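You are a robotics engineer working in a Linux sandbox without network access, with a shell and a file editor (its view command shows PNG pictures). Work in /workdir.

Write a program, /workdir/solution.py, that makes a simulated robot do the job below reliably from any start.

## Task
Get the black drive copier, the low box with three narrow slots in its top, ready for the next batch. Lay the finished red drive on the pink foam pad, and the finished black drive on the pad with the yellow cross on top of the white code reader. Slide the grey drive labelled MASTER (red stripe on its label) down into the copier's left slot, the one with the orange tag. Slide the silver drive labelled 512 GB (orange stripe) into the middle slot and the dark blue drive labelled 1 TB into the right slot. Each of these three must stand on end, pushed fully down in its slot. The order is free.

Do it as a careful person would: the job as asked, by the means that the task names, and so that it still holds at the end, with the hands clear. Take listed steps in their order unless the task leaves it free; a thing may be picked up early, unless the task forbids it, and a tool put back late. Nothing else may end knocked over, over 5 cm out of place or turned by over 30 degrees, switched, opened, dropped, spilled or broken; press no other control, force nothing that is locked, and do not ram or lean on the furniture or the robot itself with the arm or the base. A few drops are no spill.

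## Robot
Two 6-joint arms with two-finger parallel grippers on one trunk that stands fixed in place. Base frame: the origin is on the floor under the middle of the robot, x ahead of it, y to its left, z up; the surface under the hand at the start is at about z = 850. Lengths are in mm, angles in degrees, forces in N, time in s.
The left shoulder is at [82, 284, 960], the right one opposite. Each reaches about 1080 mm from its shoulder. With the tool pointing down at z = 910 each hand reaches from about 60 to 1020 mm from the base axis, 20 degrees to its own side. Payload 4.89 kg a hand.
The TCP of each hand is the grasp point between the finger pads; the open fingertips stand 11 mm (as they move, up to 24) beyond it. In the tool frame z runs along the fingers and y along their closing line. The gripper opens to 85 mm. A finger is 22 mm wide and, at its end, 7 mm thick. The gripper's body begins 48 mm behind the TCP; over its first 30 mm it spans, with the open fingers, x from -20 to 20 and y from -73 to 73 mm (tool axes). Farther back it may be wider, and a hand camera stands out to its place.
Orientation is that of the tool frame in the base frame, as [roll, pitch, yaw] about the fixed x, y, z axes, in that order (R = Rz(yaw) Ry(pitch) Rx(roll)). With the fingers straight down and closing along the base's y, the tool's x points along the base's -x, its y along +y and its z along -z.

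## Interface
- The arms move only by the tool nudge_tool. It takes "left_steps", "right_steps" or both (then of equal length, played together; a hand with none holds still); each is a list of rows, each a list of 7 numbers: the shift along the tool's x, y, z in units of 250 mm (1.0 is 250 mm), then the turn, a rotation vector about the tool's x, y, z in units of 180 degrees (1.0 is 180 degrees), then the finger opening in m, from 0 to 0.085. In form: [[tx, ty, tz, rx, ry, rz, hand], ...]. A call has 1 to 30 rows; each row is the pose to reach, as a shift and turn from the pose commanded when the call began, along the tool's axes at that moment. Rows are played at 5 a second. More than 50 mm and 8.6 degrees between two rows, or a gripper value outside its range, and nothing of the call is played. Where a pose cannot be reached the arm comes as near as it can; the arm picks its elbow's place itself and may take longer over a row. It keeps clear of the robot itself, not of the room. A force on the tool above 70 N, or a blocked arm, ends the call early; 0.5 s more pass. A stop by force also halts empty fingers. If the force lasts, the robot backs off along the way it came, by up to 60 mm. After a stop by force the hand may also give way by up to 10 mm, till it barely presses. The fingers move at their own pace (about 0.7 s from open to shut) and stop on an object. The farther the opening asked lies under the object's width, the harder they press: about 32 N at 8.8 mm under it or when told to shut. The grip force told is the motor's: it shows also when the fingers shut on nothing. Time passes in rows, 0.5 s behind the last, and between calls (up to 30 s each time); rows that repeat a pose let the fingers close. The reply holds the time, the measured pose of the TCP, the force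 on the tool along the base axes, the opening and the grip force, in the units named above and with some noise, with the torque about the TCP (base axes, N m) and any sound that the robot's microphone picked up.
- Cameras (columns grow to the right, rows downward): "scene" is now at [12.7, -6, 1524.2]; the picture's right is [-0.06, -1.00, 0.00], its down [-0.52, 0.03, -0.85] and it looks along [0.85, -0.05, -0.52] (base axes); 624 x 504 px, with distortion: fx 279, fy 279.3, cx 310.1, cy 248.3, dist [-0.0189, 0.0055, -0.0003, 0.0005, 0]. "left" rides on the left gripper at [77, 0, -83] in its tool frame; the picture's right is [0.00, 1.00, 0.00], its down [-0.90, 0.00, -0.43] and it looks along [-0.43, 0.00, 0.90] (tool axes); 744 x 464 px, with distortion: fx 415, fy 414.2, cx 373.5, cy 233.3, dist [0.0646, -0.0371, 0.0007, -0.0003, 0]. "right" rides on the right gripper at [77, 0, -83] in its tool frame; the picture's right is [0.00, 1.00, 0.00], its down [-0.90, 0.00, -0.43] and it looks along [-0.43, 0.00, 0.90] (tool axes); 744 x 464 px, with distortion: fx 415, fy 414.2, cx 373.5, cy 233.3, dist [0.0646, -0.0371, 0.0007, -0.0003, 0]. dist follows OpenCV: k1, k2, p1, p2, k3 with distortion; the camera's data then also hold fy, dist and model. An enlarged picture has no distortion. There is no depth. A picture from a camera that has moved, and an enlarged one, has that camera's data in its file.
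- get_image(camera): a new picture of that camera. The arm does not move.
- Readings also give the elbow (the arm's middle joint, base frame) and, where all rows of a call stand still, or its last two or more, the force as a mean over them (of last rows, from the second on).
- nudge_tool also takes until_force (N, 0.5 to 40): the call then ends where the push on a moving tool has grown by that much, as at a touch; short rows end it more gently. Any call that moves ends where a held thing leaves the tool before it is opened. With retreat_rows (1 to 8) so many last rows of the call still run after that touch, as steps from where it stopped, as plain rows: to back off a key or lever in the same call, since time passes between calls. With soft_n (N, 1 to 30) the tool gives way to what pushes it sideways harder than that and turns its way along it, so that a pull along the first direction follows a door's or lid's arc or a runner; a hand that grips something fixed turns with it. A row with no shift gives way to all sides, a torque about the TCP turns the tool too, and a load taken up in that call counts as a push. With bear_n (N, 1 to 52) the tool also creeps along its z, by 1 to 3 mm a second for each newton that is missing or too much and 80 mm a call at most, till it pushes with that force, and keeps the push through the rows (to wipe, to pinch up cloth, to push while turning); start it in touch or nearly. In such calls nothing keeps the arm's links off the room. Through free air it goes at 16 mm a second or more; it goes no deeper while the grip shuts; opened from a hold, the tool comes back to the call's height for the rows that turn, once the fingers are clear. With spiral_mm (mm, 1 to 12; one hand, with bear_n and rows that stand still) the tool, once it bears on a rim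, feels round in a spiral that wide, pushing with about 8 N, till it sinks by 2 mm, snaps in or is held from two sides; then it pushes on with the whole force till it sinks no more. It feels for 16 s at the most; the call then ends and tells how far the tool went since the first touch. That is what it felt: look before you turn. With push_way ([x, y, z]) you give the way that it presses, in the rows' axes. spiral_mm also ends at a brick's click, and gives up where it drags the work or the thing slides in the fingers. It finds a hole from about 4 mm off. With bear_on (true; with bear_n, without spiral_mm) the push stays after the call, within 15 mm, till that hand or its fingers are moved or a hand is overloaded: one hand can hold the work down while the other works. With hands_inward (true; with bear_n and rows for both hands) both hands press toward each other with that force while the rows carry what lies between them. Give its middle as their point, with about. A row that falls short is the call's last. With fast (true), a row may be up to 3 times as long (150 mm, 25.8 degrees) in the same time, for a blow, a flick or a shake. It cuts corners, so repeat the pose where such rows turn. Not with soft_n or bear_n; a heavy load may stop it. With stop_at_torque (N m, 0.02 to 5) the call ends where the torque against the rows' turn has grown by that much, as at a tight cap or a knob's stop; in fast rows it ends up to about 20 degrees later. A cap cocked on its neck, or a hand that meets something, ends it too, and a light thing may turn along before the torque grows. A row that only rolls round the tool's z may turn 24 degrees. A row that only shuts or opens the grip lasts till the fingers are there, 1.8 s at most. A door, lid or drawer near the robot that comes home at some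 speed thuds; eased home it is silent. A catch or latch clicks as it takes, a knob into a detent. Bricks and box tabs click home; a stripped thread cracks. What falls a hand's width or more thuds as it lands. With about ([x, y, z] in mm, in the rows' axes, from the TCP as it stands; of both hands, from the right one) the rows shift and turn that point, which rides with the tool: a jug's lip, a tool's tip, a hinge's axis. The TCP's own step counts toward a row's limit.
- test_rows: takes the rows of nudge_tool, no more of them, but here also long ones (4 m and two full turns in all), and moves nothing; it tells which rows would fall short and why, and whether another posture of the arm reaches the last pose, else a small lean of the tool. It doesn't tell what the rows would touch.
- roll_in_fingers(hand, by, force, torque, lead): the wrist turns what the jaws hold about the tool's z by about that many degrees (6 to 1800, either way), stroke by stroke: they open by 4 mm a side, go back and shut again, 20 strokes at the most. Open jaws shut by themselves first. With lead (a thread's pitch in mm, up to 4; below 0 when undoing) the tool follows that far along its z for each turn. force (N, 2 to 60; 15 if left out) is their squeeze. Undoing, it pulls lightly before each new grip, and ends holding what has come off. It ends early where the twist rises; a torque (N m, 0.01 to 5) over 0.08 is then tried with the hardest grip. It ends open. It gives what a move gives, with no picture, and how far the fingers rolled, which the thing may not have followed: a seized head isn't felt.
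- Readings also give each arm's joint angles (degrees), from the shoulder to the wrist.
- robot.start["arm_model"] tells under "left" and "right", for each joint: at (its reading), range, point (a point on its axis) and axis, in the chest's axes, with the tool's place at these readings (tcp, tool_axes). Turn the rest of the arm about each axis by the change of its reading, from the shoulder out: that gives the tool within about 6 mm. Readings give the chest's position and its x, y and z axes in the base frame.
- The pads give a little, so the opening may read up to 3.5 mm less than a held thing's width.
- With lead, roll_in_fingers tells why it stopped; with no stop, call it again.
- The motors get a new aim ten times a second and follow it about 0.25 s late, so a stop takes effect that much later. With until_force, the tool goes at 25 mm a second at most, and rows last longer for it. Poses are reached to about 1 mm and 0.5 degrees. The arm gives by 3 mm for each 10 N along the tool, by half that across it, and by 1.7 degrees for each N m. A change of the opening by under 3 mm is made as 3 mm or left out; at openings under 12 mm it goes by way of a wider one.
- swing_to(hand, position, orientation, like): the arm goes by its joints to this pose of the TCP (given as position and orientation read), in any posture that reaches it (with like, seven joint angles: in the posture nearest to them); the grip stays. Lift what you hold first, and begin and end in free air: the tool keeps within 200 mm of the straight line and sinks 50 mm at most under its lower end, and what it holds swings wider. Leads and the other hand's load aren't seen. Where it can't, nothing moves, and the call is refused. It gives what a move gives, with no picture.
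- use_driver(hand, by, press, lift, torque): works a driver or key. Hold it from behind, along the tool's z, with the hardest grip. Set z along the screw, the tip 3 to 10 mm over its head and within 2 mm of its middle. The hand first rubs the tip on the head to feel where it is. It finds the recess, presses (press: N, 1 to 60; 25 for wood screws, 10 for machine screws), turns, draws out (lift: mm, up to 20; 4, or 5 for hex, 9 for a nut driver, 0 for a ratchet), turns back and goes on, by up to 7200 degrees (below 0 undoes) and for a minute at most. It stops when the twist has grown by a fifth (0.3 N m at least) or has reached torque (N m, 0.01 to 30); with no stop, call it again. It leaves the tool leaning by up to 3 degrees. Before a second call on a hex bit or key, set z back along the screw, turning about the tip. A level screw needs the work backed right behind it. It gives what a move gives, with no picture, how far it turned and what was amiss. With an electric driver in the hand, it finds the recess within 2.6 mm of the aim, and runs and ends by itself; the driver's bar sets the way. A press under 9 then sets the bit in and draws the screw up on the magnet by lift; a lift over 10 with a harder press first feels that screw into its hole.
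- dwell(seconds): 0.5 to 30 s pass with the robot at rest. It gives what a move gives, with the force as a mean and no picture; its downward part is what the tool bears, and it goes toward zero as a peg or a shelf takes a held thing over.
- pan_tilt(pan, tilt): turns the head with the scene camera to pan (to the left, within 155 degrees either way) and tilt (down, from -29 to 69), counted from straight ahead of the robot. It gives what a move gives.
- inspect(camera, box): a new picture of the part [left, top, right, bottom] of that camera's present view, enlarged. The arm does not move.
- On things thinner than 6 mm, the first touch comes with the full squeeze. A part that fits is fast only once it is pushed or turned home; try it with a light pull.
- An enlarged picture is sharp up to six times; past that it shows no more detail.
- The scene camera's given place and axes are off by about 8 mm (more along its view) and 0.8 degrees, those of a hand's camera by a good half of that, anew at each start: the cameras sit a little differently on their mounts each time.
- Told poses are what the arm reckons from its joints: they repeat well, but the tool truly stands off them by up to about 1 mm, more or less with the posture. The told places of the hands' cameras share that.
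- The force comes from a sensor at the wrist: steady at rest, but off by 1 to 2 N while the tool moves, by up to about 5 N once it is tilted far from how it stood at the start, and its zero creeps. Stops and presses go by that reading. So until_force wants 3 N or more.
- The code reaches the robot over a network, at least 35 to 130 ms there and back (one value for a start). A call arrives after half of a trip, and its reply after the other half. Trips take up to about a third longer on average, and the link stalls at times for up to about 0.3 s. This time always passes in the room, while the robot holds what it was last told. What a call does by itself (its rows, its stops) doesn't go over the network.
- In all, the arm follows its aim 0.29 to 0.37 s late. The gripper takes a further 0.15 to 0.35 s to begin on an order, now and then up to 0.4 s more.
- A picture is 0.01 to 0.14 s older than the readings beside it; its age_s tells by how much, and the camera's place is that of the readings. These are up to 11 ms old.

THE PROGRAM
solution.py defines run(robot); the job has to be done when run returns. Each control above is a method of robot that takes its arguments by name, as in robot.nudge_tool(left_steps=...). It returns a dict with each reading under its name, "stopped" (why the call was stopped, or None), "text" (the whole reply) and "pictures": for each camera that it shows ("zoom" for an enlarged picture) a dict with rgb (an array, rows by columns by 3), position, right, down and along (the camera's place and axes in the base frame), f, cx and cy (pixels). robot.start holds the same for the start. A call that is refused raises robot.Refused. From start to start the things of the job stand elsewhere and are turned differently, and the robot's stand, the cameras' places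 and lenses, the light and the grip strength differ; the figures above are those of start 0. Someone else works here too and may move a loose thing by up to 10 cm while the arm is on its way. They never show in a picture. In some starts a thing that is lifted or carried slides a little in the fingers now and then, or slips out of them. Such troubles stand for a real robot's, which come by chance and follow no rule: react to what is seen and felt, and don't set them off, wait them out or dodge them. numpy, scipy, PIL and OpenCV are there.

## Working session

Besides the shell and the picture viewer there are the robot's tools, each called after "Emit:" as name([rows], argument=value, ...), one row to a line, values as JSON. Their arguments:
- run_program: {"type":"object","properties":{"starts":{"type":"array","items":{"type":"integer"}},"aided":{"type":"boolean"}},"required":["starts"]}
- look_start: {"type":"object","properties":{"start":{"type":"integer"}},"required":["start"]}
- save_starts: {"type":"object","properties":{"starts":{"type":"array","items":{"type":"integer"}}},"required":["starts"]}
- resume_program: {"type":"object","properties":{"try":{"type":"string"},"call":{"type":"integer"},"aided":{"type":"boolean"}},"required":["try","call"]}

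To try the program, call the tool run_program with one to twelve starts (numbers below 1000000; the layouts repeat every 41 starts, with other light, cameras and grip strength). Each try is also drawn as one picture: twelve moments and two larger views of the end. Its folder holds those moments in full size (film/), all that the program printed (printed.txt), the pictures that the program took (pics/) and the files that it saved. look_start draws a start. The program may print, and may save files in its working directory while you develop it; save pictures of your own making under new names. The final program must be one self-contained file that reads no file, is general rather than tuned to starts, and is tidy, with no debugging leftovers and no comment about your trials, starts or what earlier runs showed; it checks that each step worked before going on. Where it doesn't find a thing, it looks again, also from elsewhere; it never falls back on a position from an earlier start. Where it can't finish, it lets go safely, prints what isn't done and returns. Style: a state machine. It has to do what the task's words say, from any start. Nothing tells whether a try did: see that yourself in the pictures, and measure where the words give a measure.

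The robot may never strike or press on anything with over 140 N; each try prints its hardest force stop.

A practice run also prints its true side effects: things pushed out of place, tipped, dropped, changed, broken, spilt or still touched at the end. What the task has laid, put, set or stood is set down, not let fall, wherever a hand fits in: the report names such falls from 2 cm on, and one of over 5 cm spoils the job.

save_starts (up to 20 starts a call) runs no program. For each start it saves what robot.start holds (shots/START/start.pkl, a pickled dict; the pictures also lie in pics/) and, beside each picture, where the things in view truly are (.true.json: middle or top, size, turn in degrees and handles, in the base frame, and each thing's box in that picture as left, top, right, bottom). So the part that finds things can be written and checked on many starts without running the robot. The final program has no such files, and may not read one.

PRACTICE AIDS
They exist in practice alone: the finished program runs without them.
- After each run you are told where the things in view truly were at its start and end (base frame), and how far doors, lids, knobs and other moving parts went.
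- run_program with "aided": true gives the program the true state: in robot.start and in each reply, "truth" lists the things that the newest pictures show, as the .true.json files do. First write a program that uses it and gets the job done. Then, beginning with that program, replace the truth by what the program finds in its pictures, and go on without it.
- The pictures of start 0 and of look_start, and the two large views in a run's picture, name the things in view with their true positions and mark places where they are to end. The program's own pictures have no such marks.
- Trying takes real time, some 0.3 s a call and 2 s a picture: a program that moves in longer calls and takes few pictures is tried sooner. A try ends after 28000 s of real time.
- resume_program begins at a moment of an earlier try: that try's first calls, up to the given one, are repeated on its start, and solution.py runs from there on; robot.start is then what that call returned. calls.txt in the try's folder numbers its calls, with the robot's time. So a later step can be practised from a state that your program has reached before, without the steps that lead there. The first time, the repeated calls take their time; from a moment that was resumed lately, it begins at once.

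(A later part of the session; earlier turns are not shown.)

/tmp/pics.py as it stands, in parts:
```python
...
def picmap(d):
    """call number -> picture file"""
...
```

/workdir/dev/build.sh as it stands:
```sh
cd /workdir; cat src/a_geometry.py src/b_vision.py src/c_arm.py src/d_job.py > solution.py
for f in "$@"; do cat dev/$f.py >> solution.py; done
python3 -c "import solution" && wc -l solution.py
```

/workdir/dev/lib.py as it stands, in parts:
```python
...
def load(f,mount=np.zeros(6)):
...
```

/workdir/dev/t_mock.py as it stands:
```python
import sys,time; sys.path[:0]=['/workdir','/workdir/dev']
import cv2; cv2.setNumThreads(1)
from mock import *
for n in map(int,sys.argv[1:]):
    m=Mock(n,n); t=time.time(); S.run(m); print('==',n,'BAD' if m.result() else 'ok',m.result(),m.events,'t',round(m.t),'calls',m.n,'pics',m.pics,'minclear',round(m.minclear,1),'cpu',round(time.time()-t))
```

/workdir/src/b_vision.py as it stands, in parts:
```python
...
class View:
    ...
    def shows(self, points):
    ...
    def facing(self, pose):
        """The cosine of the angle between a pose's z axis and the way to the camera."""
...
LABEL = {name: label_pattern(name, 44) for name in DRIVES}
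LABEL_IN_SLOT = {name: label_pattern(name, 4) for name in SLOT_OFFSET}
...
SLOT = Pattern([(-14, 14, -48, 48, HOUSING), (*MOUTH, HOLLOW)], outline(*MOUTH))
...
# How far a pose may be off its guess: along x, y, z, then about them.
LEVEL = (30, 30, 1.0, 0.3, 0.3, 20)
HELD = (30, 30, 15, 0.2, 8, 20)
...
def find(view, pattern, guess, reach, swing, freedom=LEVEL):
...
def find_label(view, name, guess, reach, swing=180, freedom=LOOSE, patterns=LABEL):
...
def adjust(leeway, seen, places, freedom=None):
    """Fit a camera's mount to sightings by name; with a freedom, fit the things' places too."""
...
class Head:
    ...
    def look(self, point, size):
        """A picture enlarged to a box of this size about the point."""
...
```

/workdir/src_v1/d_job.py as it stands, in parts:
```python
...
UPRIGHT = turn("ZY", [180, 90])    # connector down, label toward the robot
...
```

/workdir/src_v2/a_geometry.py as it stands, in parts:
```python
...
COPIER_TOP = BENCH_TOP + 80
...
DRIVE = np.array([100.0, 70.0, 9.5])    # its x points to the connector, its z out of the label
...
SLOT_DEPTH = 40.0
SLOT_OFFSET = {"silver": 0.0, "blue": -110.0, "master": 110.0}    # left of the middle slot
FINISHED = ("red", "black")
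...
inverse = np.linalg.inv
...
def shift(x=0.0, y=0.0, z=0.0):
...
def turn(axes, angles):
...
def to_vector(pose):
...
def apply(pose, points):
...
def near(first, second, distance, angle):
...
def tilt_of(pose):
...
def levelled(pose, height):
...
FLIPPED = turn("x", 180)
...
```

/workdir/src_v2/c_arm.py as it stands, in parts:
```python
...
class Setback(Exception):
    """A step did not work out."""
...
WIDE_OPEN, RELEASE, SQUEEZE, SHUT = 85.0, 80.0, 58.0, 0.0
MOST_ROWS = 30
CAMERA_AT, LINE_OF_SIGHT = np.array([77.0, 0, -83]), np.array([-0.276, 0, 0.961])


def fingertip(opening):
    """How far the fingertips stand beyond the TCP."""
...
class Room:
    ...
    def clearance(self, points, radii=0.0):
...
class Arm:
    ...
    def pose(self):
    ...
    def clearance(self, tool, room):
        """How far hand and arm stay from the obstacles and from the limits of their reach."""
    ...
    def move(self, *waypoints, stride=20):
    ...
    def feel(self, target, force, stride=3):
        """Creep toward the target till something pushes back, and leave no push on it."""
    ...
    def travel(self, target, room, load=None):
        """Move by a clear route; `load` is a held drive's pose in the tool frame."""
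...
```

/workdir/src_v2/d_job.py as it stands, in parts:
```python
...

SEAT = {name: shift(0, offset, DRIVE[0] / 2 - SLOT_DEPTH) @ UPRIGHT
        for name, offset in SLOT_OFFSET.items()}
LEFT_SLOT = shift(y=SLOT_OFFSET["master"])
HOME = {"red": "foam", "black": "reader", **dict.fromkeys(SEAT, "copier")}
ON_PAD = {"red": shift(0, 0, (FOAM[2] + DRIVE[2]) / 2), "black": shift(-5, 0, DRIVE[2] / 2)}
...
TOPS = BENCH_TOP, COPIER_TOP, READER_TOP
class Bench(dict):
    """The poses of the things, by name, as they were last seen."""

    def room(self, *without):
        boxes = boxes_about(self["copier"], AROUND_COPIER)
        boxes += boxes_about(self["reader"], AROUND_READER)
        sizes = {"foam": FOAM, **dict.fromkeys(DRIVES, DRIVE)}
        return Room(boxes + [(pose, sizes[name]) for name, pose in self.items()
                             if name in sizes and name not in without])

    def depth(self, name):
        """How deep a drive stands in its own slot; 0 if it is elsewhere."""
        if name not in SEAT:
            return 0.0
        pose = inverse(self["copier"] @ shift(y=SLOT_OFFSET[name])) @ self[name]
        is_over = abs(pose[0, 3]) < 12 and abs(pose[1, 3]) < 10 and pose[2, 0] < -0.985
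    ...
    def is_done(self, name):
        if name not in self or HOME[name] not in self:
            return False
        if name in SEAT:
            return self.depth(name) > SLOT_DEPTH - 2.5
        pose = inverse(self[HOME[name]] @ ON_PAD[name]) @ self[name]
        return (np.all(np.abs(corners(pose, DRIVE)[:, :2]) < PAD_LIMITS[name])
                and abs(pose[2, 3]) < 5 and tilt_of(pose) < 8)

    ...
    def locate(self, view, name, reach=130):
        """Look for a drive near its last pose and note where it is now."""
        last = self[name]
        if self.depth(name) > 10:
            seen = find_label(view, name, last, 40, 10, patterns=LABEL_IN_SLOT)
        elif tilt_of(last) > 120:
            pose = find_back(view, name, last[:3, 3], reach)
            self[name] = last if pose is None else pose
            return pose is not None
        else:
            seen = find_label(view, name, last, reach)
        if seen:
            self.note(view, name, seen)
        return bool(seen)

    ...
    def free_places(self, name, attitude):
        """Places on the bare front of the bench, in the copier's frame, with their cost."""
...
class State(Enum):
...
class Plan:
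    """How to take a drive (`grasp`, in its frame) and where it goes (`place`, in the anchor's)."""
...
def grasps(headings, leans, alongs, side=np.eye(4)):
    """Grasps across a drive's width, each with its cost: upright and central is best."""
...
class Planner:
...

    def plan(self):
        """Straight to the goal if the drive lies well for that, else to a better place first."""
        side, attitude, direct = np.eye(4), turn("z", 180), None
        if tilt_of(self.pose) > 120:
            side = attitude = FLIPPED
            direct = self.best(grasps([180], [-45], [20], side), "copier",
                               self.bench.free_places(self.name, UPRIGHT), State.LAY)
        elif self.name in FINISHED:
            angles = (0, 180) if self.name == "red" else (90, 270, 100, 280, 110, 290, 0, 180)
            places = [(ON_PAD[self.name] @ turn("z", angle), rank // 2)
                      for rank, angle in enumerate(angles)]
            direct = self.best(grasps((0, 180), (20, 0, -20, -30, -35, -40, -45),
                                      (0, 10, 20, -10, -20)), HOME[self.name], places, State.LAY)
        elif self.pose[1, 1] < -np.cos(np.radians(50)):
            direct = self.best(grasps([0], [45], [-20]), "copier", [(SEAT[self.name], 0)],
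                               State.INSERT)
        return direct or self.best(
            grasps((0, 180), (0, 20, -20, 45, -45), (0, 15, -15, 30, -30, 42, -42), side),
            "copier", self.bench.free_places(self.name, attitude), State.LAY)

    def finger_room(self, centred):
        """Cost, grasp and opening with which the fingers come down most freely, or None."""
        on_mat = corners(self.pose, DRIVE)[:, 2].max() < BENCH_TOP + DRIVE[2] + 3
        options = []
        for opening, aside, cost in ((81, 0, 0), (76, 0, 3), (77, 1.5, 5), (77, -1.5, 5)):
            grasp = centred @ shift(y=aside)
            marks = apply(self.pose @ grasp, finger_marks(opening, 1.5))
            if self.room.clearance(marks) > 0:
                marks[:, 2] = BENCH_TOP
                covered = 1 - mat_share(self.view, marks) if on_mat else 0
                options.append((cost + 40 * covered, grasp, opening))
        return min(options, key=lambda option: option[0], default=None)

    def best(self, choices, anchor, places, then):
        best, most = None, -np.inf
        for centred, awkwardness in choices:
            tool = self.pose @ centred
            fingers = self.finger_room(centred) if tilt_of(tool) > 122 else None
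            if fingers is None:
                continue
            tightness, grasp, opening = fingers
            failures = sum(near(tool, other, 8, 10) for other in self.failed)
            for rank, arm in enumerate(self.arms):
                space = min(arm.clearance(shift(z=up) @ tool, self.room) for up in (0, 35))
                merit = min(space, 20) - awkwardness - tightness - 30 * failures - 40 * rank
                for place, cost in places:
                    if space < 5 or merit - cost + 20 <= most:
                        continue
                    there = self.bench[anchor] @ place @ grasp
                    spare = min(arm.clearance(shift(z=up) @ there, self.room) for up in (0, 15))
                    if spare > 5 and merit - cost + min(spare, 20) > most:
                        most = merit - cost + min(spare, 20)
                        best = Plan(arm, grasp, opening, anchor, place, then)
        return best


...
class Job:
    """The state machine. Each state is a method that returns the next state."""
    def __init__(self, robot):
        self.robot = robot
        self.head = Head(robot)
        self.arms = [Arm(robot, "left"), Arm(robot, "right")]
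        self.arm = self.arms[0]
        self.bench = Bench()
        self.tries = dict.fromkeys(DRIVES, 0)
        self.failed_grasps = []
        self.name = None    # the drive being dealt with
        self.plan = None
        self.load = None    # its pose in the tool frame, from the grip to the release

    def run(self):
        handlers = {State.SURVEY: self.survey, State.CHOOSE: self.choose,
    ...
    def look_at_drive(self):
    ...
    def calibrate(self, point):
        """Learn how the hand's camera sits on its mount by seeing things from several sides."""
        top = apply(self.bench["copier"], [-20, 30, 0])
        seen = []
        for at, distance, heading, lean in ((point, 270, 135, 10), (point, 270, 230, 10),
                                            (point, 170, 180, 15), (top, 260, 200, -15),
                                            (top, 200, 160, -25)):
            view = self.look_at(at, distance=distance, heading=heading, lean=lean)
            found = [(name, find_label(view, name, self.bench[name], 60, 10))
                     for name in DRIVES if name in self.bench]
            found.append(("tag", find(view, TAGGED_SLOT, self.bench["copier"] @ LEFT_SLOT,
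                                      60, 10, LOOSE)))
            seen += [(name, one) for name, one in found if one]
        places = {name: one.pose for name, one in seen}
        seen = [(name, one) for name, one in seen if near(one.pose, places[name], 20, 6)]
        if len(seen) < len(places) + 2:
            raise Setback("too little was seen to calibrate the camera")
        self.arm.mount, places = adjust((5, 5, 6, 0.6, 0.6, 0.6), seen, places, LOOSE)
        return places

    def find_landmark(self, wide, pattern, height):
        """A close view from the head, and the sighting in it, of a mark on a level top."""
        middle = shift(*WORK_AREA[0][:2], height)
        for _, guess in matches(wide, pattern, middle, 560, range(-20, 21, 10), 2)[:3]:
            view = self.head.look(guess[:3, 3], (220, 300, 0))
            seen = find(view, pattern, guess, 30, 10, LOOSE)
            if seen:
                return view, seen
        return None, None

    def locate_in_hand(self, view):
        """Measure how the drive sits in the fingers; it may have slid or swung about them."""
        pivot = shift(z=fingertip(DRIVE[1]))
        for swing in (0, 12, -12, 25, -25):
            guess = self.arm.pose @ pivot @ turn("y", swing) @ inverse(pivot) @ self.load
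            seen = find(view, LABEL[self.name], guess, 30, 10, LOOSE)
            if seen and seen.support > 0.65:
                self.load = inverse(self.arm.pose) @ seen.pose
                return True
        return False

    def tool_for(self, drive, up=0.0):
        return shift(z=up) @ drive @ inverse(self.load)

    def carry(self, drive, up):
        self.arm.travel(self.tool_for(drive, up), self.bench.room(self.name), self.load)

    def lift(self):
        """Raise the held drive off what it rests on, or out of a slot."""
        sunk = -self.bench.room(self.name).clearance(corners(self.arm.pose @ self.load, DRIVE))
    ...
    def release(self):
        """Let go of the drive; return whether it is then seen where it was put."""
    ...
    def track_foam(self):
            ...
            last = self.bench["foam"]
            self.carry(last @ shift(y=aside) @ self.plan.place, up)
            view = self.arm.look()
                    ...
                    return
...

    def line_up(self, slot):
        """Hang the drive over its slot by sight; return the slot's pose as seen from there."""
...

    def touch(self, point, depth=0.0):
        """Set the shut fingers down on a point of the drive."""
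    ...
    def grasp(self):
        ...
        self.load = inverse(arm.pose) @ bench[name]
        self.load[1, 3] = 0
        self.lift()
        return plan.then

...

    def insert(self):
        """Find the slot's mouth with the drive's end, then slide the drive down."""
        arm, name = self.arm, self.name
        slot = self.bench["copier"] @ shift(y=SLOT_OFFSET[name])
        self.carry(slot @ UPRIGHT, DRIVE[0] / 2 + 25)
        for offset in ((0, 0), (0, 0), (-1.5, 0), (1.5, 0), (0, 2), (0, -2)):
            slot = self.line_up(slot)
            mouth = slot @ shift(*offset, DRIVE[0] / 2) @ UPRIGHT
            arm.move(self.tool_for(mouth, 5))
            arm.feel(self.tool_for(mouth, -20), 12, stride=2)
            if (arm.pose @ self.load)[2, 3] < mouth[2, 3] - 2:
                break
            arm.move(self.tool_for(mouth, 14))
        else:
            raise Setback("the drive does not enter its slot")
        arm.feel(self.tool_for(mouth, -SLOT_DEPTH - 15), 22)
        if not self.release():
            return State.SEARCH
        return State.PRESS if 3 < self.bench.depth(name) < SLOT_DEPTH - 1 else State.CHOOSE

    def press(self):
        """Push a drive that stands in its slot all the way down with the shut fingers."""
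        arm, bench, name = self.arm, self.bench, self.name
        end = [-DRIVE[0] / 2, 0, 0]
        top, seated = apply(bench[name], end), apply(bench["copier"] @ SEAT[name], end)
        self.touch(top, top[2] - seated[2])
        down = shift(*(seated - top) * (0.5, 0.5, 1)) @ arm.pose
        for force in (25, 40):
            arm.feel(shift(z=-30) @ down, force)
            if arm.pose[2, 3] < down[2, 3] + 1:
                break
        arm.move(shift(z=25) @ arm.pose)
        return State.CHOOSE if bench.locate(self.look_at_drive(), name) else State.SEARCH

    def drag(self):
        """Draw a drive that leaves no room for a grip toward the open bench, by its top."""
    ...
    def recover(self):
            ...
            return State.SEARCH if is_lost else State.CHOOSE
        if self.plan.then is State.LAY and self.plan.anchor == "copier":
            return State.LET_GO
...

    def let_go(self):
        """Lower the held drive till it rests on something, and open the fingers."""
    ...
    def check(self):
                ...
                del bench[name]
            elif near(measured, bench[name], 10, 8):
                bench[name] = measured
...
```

```bash
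cd /workdir && python3 - <<'E'
p='src/d_job.py'; s=open(p).read()
def sub(a,b,new):
    global s
    i=s.index(a); j=s.index(b,i); s=s[:i]+new+s[j:]
def rep(a,b):
    global s
    assert s.count(a)==1,(a,s.count(a)); s=s.replace(a,b)

rep('''    """The poses of the things, by name, as they were last seen."""

''','''    """The poses of the things, by name, as they were last seen."""

    def __init__(self):
        super().__init__()
        self.pressed_home = set()

''')
rep("            return self.depth(name) > SLOT_DEPTH - 2.5\n","            return name in self.pressed_home and self.depth(name) > SLOT_DEPTH - 3.5\n")
rep('''            seen = find_label(view, name, last, 40, 10, patterns=LABEL_IN_SLOT)
''','''            seen = find_label(view, name, last, 40, 10, patterns=LABEL_IN_SLOT)
            seen = seen if seen and seen.merit > 1.5 else None
''')

sub('    def plan(self):','    def finger_room','''    def plan(self):
        """Straight to the goal if the drive lies well for that, else to a better place first."""
        side, attitude = np.eye(4), turn("z", 180)
        anchor, then, lies_well = HOME[self.name], State.LAY, True
        if tilt_of(self.pose) > 120:
            side = attitude = FLIPPED
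            choices = grasps([180], [-45], [20], side)
            anchor, goals = "copier", self.bench.free_places(self.name, UPRIGHT)
        elif self.name in FINISHED:
            choices = grasps((0, 180), (20, 0, -20, -30, -35, -40, -45), (0, 10, 20, -10, -20))
            angles = (0, 180) if self.name == "red" else (90, 270, 100, 280, 110, 290, 0, 180)
            goals = [(ON_PAD[self.name] @ turn("z", angle), rank // 2)
                     for rank, angle in enumerate(angles)]
        else:
            choices, goals = grasps([0], [45], [-20]), [(SEAT[self.name], 0)]
            then, lies_well = State.INSERT, self.pose[1, 1] < -np.cos(np.radians(50))
        direct = self.best(choices, anchor, goals, then) if lies_well else None
        return direct or self.best(
            grasps((0, 180), (0, 20, -20, 45, -45), (0, 15, -15, 30, -30, 42, -42), side),
            "copier", self.stopovers(attitude, choices, anchor, goals), State.LAY)

    def space(self, arm, tool, rise):
        return min(arm.clearance(shift(z=up) @ tool, self.room) for up in (0, rise))

    def stopovers(self, attitude, choices, anchor, goals):
        """Free places from which an arm can take the drive on to a goal, with their cost."""
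        onward = [(rank, arm, grasp) for rank, arm in enumerate(self.arms) for grasp, _ in choices
                  if any(self.space(arm, self.bench[anchor] @ goal @ grasp, 15) > 5
                         for goal, _ in goals)]
        places = []
        for place, cost in self.bench.free_places(self.name, attitude):
            for rank, arm, grasp in onward:
                if self.space(arm, self.bench["copier"] @ place @ grasp, 35) > 14:
                    places.append((place, cost + 40 * rank))
                    break
        return places

''')
rep("space = min(arm.clearance(shift(z=up) @ tool, self.room) for up in (0, 35))","space = self.space(arm, tool, 35)")
rep('''                    there = self.bench[anchor] @ place @ grasp
                    spare = min(arm.clearance(shift(z=up) @ there, self.room) for up in (0, 15))
''','''                    spare = self.space(arm, self.bench[anchor] @ place @ grasp, 15)
''')

sub('''            seen += [(name, one) for name, one in found if one]''','    def find_landmark','''            seen += [(name, one) for name, one in found if one and one.support > 0.8
                     and view.shows(apply(one.pose, one.pattern.points)).all()]
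        places = {}
        for name, one in sorted(seen, key=lambda item: item[1].merit):
            levels = [levelled(one.pose, height + one.pattern.height) for height in TOPS[:2]]
            places.update({name: level for level in levels if near(one.pose, level, 11, 4)})
        seen = [(name, one) for name, one in seen
                if name in places and near(one.pose, places[name], 20, 5)]
        if len(seen) < len(places) + 1:
            raise Setback("too little was seen to calibrate the camera")
        self.arm.mount, places = adjust((5, 5, 6, 0.6, 0.6, 0.6), seen, places, RESTING)
        return places

''')

sub('    def locate_in_hand','    def carry','''    def locate_in_hand(self, view):
        """Measure how the drive sits in the fingers; it may have slid or swung about them."""
        pivot = shift(z=fingertip(DRIVE[1]))
        for swing in (0, 12, -12, 25, -25):
            guess = self.arm.pose @ pivot @ turn("y", swing) @ inverse(pivot) @ self.load
            seen = find(view, LABEL[self.name], guess, 30, 10, HELD)
            if seen and seen.support > 0.68 and view.facing(seen.pose) > 0.25:
                self.load = inverse(self.arm.pose) @ seen.pose
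                return True
        return False

    def tool_for(self, goal, up):
        """The tool pose that holds the drive so far above its goal."""
        tool = goal @ inverse(self.load)
        if self.arm.clearance(tool, self.bench.room(self.name)) < -3:
            raise Setback("there is no room for the hand at the goal")
        return shift(z=up) @ tool

''')
rep('''    def carry(self, drive, up):
        self.arm.travel(self.tool_for(drive, up),''','''    def carry(self, goal, up):
        self.arm.travel(self.tool_for(goal, up),''')
rep("self.carry(last @ shift(y=aside) @ self.plan.place, up)","self.carry(last @ shift(0, aside, up) @ self.plan.place, 0)")

sub('    def line_up','    def touch','''    def line_up(self):
        """Hang the drive over its slot by sight; return its seat as seen from there."""
        slot = self.bench["copier"] @ shift(y=SLOT_OFFSET[self.name])
        for _ in range(4):
            view = self.arm.look()
            if not self.locate_in_hand(view):
                raise Setback("the drive is not seen in the fingers")
            seen = find(view, SLOT, slot, 6, 0)
            if seen and seen.support > 0.75 and abs(seen.pose[2, 3] - COPIER_TOP) < 1.5:
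                slot = levelled(seen.pose, seen.pose[2, 3])
            seat = slot @ SEAT["silver"]
            above = self.tool_for(seat, SLOT_DEPTH + 14)
            if near(self.arm.pose, above, 4, 2):
                break
            self.arm.move(above)
        return seat

''')

sub('    def insert(self):','    def drag(self)','''    def insert(self):
        """Find the slot's mouth with the drive's end, then slide the drive down."""
        arm, bench, name = self.arm, self.bench, self.name
        self.carry(bench["copier"] @ SEAT[name], SLOT_DEPTH + 25)
        for ahead, left, force in ((0, 0, 12), (0, 0, 18), (1.8, 0, 12), (-1.8, 0, 12),
                                   (0, 2, 12), (0, -2, 12)):
            seat = shift(ahead, left) @ self.line_up()
            arm.move(self.tool_for(seat, SLOT_DEPTH + 5))
            arm.feel(self.tool_for(seat, SLOT_DEPTH - 7 - GIVE * force), force, stride=2)
            is_seen = self.locate_in_hand(arm.look())
            if is_seen and (arm.pose @ self.load)[2, 3] < seat[2, 3] + SLOT_DEPTH - 3.5:
                break
            arm.move(shift(z=22) @ arm.pose, stride=8)
        else:
            raise Setback("the drive does not enter its slot")
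        arm.feel(shift(z=seat[2, 3] - 8 - (arm.pose @ self.load)[2, 3]) @ arm.pose, 22)
        if not self.release():
            return State.SEARCH
        return State.PRESS if bench.depth(name) > 3 else State.CHOOSE

    def press(self):
        """Push a drive that stands in its slot all the way down with the shut fingers."""
        arm, bench, name = self.arm, self.bench, self.name
        end = [-DRIVE[0] / 2, 0, 0]
        top, seated = apply(bench[name], end), apply(bench["copier"] @ SEAT[name], end)
        self.touch(top, top[2] - seated[2])
        if arm.feel(shift(*(seated - top) * (0.5, 0.5, 1)) @ shift(z=-30) @ arm.pose, 35):
            bench.pressed_home.add(name)
        arm.move(shift(z=25) @ arm.pose)
        return State.CHOOSE if bench.locate(self.look_at_drive(), name) else State.SEARCH

''')
rep('''        self.load = None    # its pose in the tool frame, from the grip to the release
''','''        self.load = None    # its pose in the tool frame, from the grip to the release
        self.refuges = []    # places yet to be tried if it has to be put down unplanned
''')
rep('''        self.load[1, 3] = 0
''','''        self.load[1, 3] = 0
        self.detours = 0
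''')
rep('''        self.refuges = []    # places yet to be tried if it has to be put down unplanned
''','''        self.detours = 0    # setbacks since that grip
''')
sub('''        if self.plan.then is State.LAY and self.plan.anchor == "copier":''','    def let_go','''        self.detours += 1
        if self.detours > 3:
            return State.LET_GO
        self.lift()
        grasp = inverse(self.load)
        places = [option for heading in (180, 0, 90, 270) for side in (np.eye(4), FLIPPED)
                  for option in bench.free_places(name, turn("z", heading) @ side)]
        for place, _ in sorted(places, key=lambda option: option[1]):
            if (not near(place, self.plan.place, 60, 180)
                    and arm.clearance(bench["copier"] @ place @ grasp, room) > 10):
                self.plan = Plan(arm, grasp, RELEASE, "copier", place, State.LAY)
                return State.LAY
        return State.LET_GO

''')
rep("elif near(measured, bench[name], 10, 8):","elif near(measured, bench[name], 15, 8):")
rep('''SEAT = {name: shift(0, offset, DRIVE[0] / 2 - SLOT_DEPTH) @ UPRIGHT
        for name, offset in SLOT_OFFSET.items()}
''','''SEATED = shift(z=DRIVE[0] / 2 - SLOT_DEPTH) @ UPRIGHT    # from the slot's mouth
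SEAT = {name: shift(y=offset) @ SEATED for name, offset in SLOT_OFFSET.items()}
''')
rep('slot @ SEAT["silver"]','slot @ SEATED')
open(p,'w').write(s)
p='src/b_vision.py'; s=open(p).read()
rep('LEVEL = (30,','RESTING = (30, 30, 0.2, 0.1, 0.1, 20)\nLEVEL = (30,')
open(p,'w').write(s)
p='src/c_arm.py'; s=open(p).read()
rep('MOST_ROWS = 30\n','MOST_ROWS = 30\nGIVE = 0.55    # how far the leaning hand yields to each newton\n')
open(p,'w').write(s)
E
sh dev/build.sh
cat > dev/t_cal.py <<'E'
exec(open('/workdir/dev/lib.py').read())
sys.path.insert(0,'dev'); from pics import picmap
import types,re
MO={}
for d in sys.argv[1:]:
    n=int(d.split('start')[1])%41; pm=picmap(d); fs=[f for f in pm.values() if 'left' in f][:5]
    th=json.load(open(f'/workdir/shots/{n}/pics/000_scene.true.json'))['things']
    T=sorted([t for t in th if t['name']=='solid-state drive'],key=lambda t:(t['centre'][2],t['centre'][1]))
    P={k:shift(*t['centre'])@shift(z=-.25)@turn('z',t['yaw']) for k,t in zip(('blue','silver','master','black','red'),T)}
    J=Job.__new__(Job); J.bench=Bench(); J.bench.update({k:shift(3,-4,-7)@p for k,p in P.items()})
    C=shift(*T[4]['centre'][:2],930)@turn('z',T[4]['yaw']+90); J.bench['copier']=C; P['tag']=C@LEFT_SLOT
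    it=iter(fs); J.look_at=lambda *a,**k: load(next(it)); J.arm=types.SimpleNamespace()
    _a=adjust
    pl=J.calibrate(None); MO[d]=to_vector(J.arm.mount)
    print(d,MO[d],{k:(p[:3,3]-P[k][:3,3]).round(1) for k,p in pl.items()})
pickle.dump(MO,open('dev/mounts.pkl','wb'))
E
python3 dev/t_cal.py runs/014_* | sed 's/array//g'; python3 dev/t_set.py slot,seated
```

```text
1419 solution.py
runs/014_start1 [-0.71  3.18  0.76  0.18 -0.18 -0.2 ] {'silver': ([-0.4, -0.5, -0. ]), 'red': ([ 0.1, -0.1, -0.1]), 'tag': ([ 0.7, -0.6, -0. ]), 'black': ([-0.6,  0.5, -0. ]), 'blue': ([-0.3,  0.1,  0. ])}
runs/014_start2 [ 1.81  0.02  4.6  -0.34  0.22  0.1 ] {'silver': ([ 0.3, -0.1,  0. ]), 'tag': ([ 0.8, -0.5, -0. ]), 'red': ([ 0.4, -0.4,  0. ]), 'black': ([ 0.7, -0.3, -0. ]), 'blue': ([0.8, 0.4, 0. ])}
runs/014_start21 [ 0.41 -0.78 -1.43 -0.64 -0.4   0.33] {'silver': ([ 0.1, -0.1, -0. ]), 'master': ([ 0. , -0.5,  0. ]), 'tag': ([ 1.2, -0.8, -0. ]), 'red': ([ 0.3, -0.6,  0. ]), 'black': ([-0.3,  0.3,  0. ]), 'blue': ([ 0. ,  0.5, -0. ])}
runs/014_start3 [ 2.12  0.26  0.13 -0.06  0.12  0.06] {'silver': ([-0.1, -0.1,  0. ]), 'tag': ([-1.3, -0.2, -0. ]), 'black': ([ 0.1, -0.9, -0. ]), 'master': ([-0.5, -0.8,  0. ]), 'red': ([-0.3, -0.2,  0. ])}
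runs/014_start9 [ 2.37 -5.82  1.37 -0.17  0.02  0.21] {'silver': ([-0.5,  0.2, -0. ]), 'master': ([0.7, 0.1, 0. ]), 'tag': ([ 0.9, -0. ,  0. ]), 'red': ([ 0.3, -0. ,  0. ]), 'black': ([-0.8, -0.5,  0. ]), 'blue': ([-1.5, -0.8,  0. ])}
seated 014_start1 n 2 miss 0 bad 0 med [-0.06 -0.16 -0.53 -2.66  0.38 -0.17] p90 [0.   0.   0.   0.01 0.   0.  ] minsup 1.00
seated 014_start2 n 6 miss 0 bad 4 med [-0.44 -0.54  0.   -1.21  0.12  0.02] p90 [0.23 0.29 0.14 1.93 0.37 0.14] minsup 1.00
seated 014_start21 n 4 miss 0 bad 4 med [ 0.44 -0.38 -0.41 -0.67  0.12 -0.32] p90 [0.62 0.25 0.14 1.61 0.16 0.05] minsup 1.00
seated 014_start3 n 6 miss 0 bad 0 med [-0.44 -0.57 -0.02 -0.58  0.06  0.05] p90 [0.56 0.75 0.14 0.43 0.58 0.24] minsup 1.00
seated 014_start9 n 14 miss 0 bad 4 med [-0.62 -0.23 -0.53 -0.94  0.11 -0.1 ] p90 [0.37 0.36 0.24 2.43 0.49 0.25] minsup 0.93
slot 014_start1 n 24 miss 0 bad 0 med [ 0.11 -0.26 -0.26  0.01 -0.1  -0.22] p90 [0.47 0.18 0.2  0.02 0.09 0.18] minsup 0.96
slot 014_start2 n 14 miss 0 bad 0 med [-0.37 -0.93  0.16  0.01 -0.18  0.05] p90 [0.68 0.22 0.19 0.02 0.14 0.16] minsup 0.88
slot 014_start21 n 12 miss 0 bad 0 med [ 0.71  0.24 -0.46  0.01 -0.13 -0.28] p90 [0.4  0.15 0.31 0.02 0.12 0.12] minsup 0.67
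slot 014_start3 n 26 miss 0 bad 2 med [-0.38 -0.54  0.25  0.01 -0.15 -0.14] p90 [0.88 0.2  0.26 0.03 0.13 0.18] minsup 0.83
slot 014_start9 n 12 miss 0 bad 0 med [-0.43  0.27 -0.28  0.03 -0.22 -0.72] p90 [0.4  0.24 0.19 0.02 0.21 0.51] minsup 0.79
secs 9.95765733718872
```

```bash
cd /workdir && python3 - <<'E'
p='src/d_job.py'; s=open(p).read()
a="arm.feel(shift(z=seat[2, 3] - 8 - (arm.pose @ self.load)[2, 3]) @ arm.pose, 22)"
assert a in s
s=s.replace(a,"arm.feel(self.tool_for(seat, -8), 22)")
open(p,'w').write(s)
E
sh dev/build.sh; export OMP_NUM_THREADS=1 OPENBLAS_NUM_THREADS=1; (timeout 560 python3 dev/t_mock.py 1 5 7 10 > /tmp/m1.txt 2>&1 & timeout 560 python3 dev/t_mock.py 9 13 17 25 > /tmp/m2.txt 2>&1; wait); cat /tmp/m1.txt /tmp/m2.txt
```

```text
1419 solution.py
All five drives are in place.
== 1 ok [] [] t 239 calls 120 pics 65 minclear 11.8 cpu 32
All five drives are in place.
== 5 ok [] [] t 232 calls 119 pics 65 minclear 10.6 cpu 33
All five drives are in place.
== 7 ok [] [] t 230 calls 119 pics 65 minclear 14.2 cpu 32
All five drives are in place.
== 10 ok [] [] t 230 calls 119 pics 65 minclear 14.2 cpu 32
DRAG (blue): force
DRAG (blue): force
DRAG (blue): force
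DRAG (blue): force
DRAG (blue): force
DRAG (blue): force
DRAG (blue): force
DRAG (blue): force
DRAG (blue): force
DRAG (blue): force
DRAG (blue): force
DRAG (blue): force
DRAG (blue): force
DRAG (blue): force
Not in place: blue
== 9 BAD ['blue'] ['CRASH at [618.  97. 881.]', 'CRASH at [618.  97. 881.]', 'CRASH at [618.  97. 881.]', 'CRASH at [618.  97. 881.]', 'CRASH at [618.  97. 881.]', 'CRASH at [618.  97. 881.]', 'CRASH at [618.  97. 881.]', 'CRASH at [618.  97. 881.]', 'CRASH at [618.  97. 881.]', 'CRASH at [618.  97. 881.]', 'CRASH at [618.  97. 881.]', 'CRASH at [618.  97. 881.]', 'CRASH at [618.  97. 881.]', 'CRASH at [618.  97. 881.]'] t 249 calls 149 pics 60 minclear 11.5 cpu 33
All five drives are in place.
== 13 ok [] [] t 226 calls 119 pics 65 minclear 14.1 cpu 31
All five drives are in place.
== 17 ok [] [] t 241 calls 119 pics 65 minclear 6.5 cpu 32
All five drives are in place.
== 25 ok [] [] t 228 calls 119 pics 65 minclear 14.1 cpu 32
```

```bash
cd /workdir && sh dev/build.sh tail
```

```text
1487 solution.py
```

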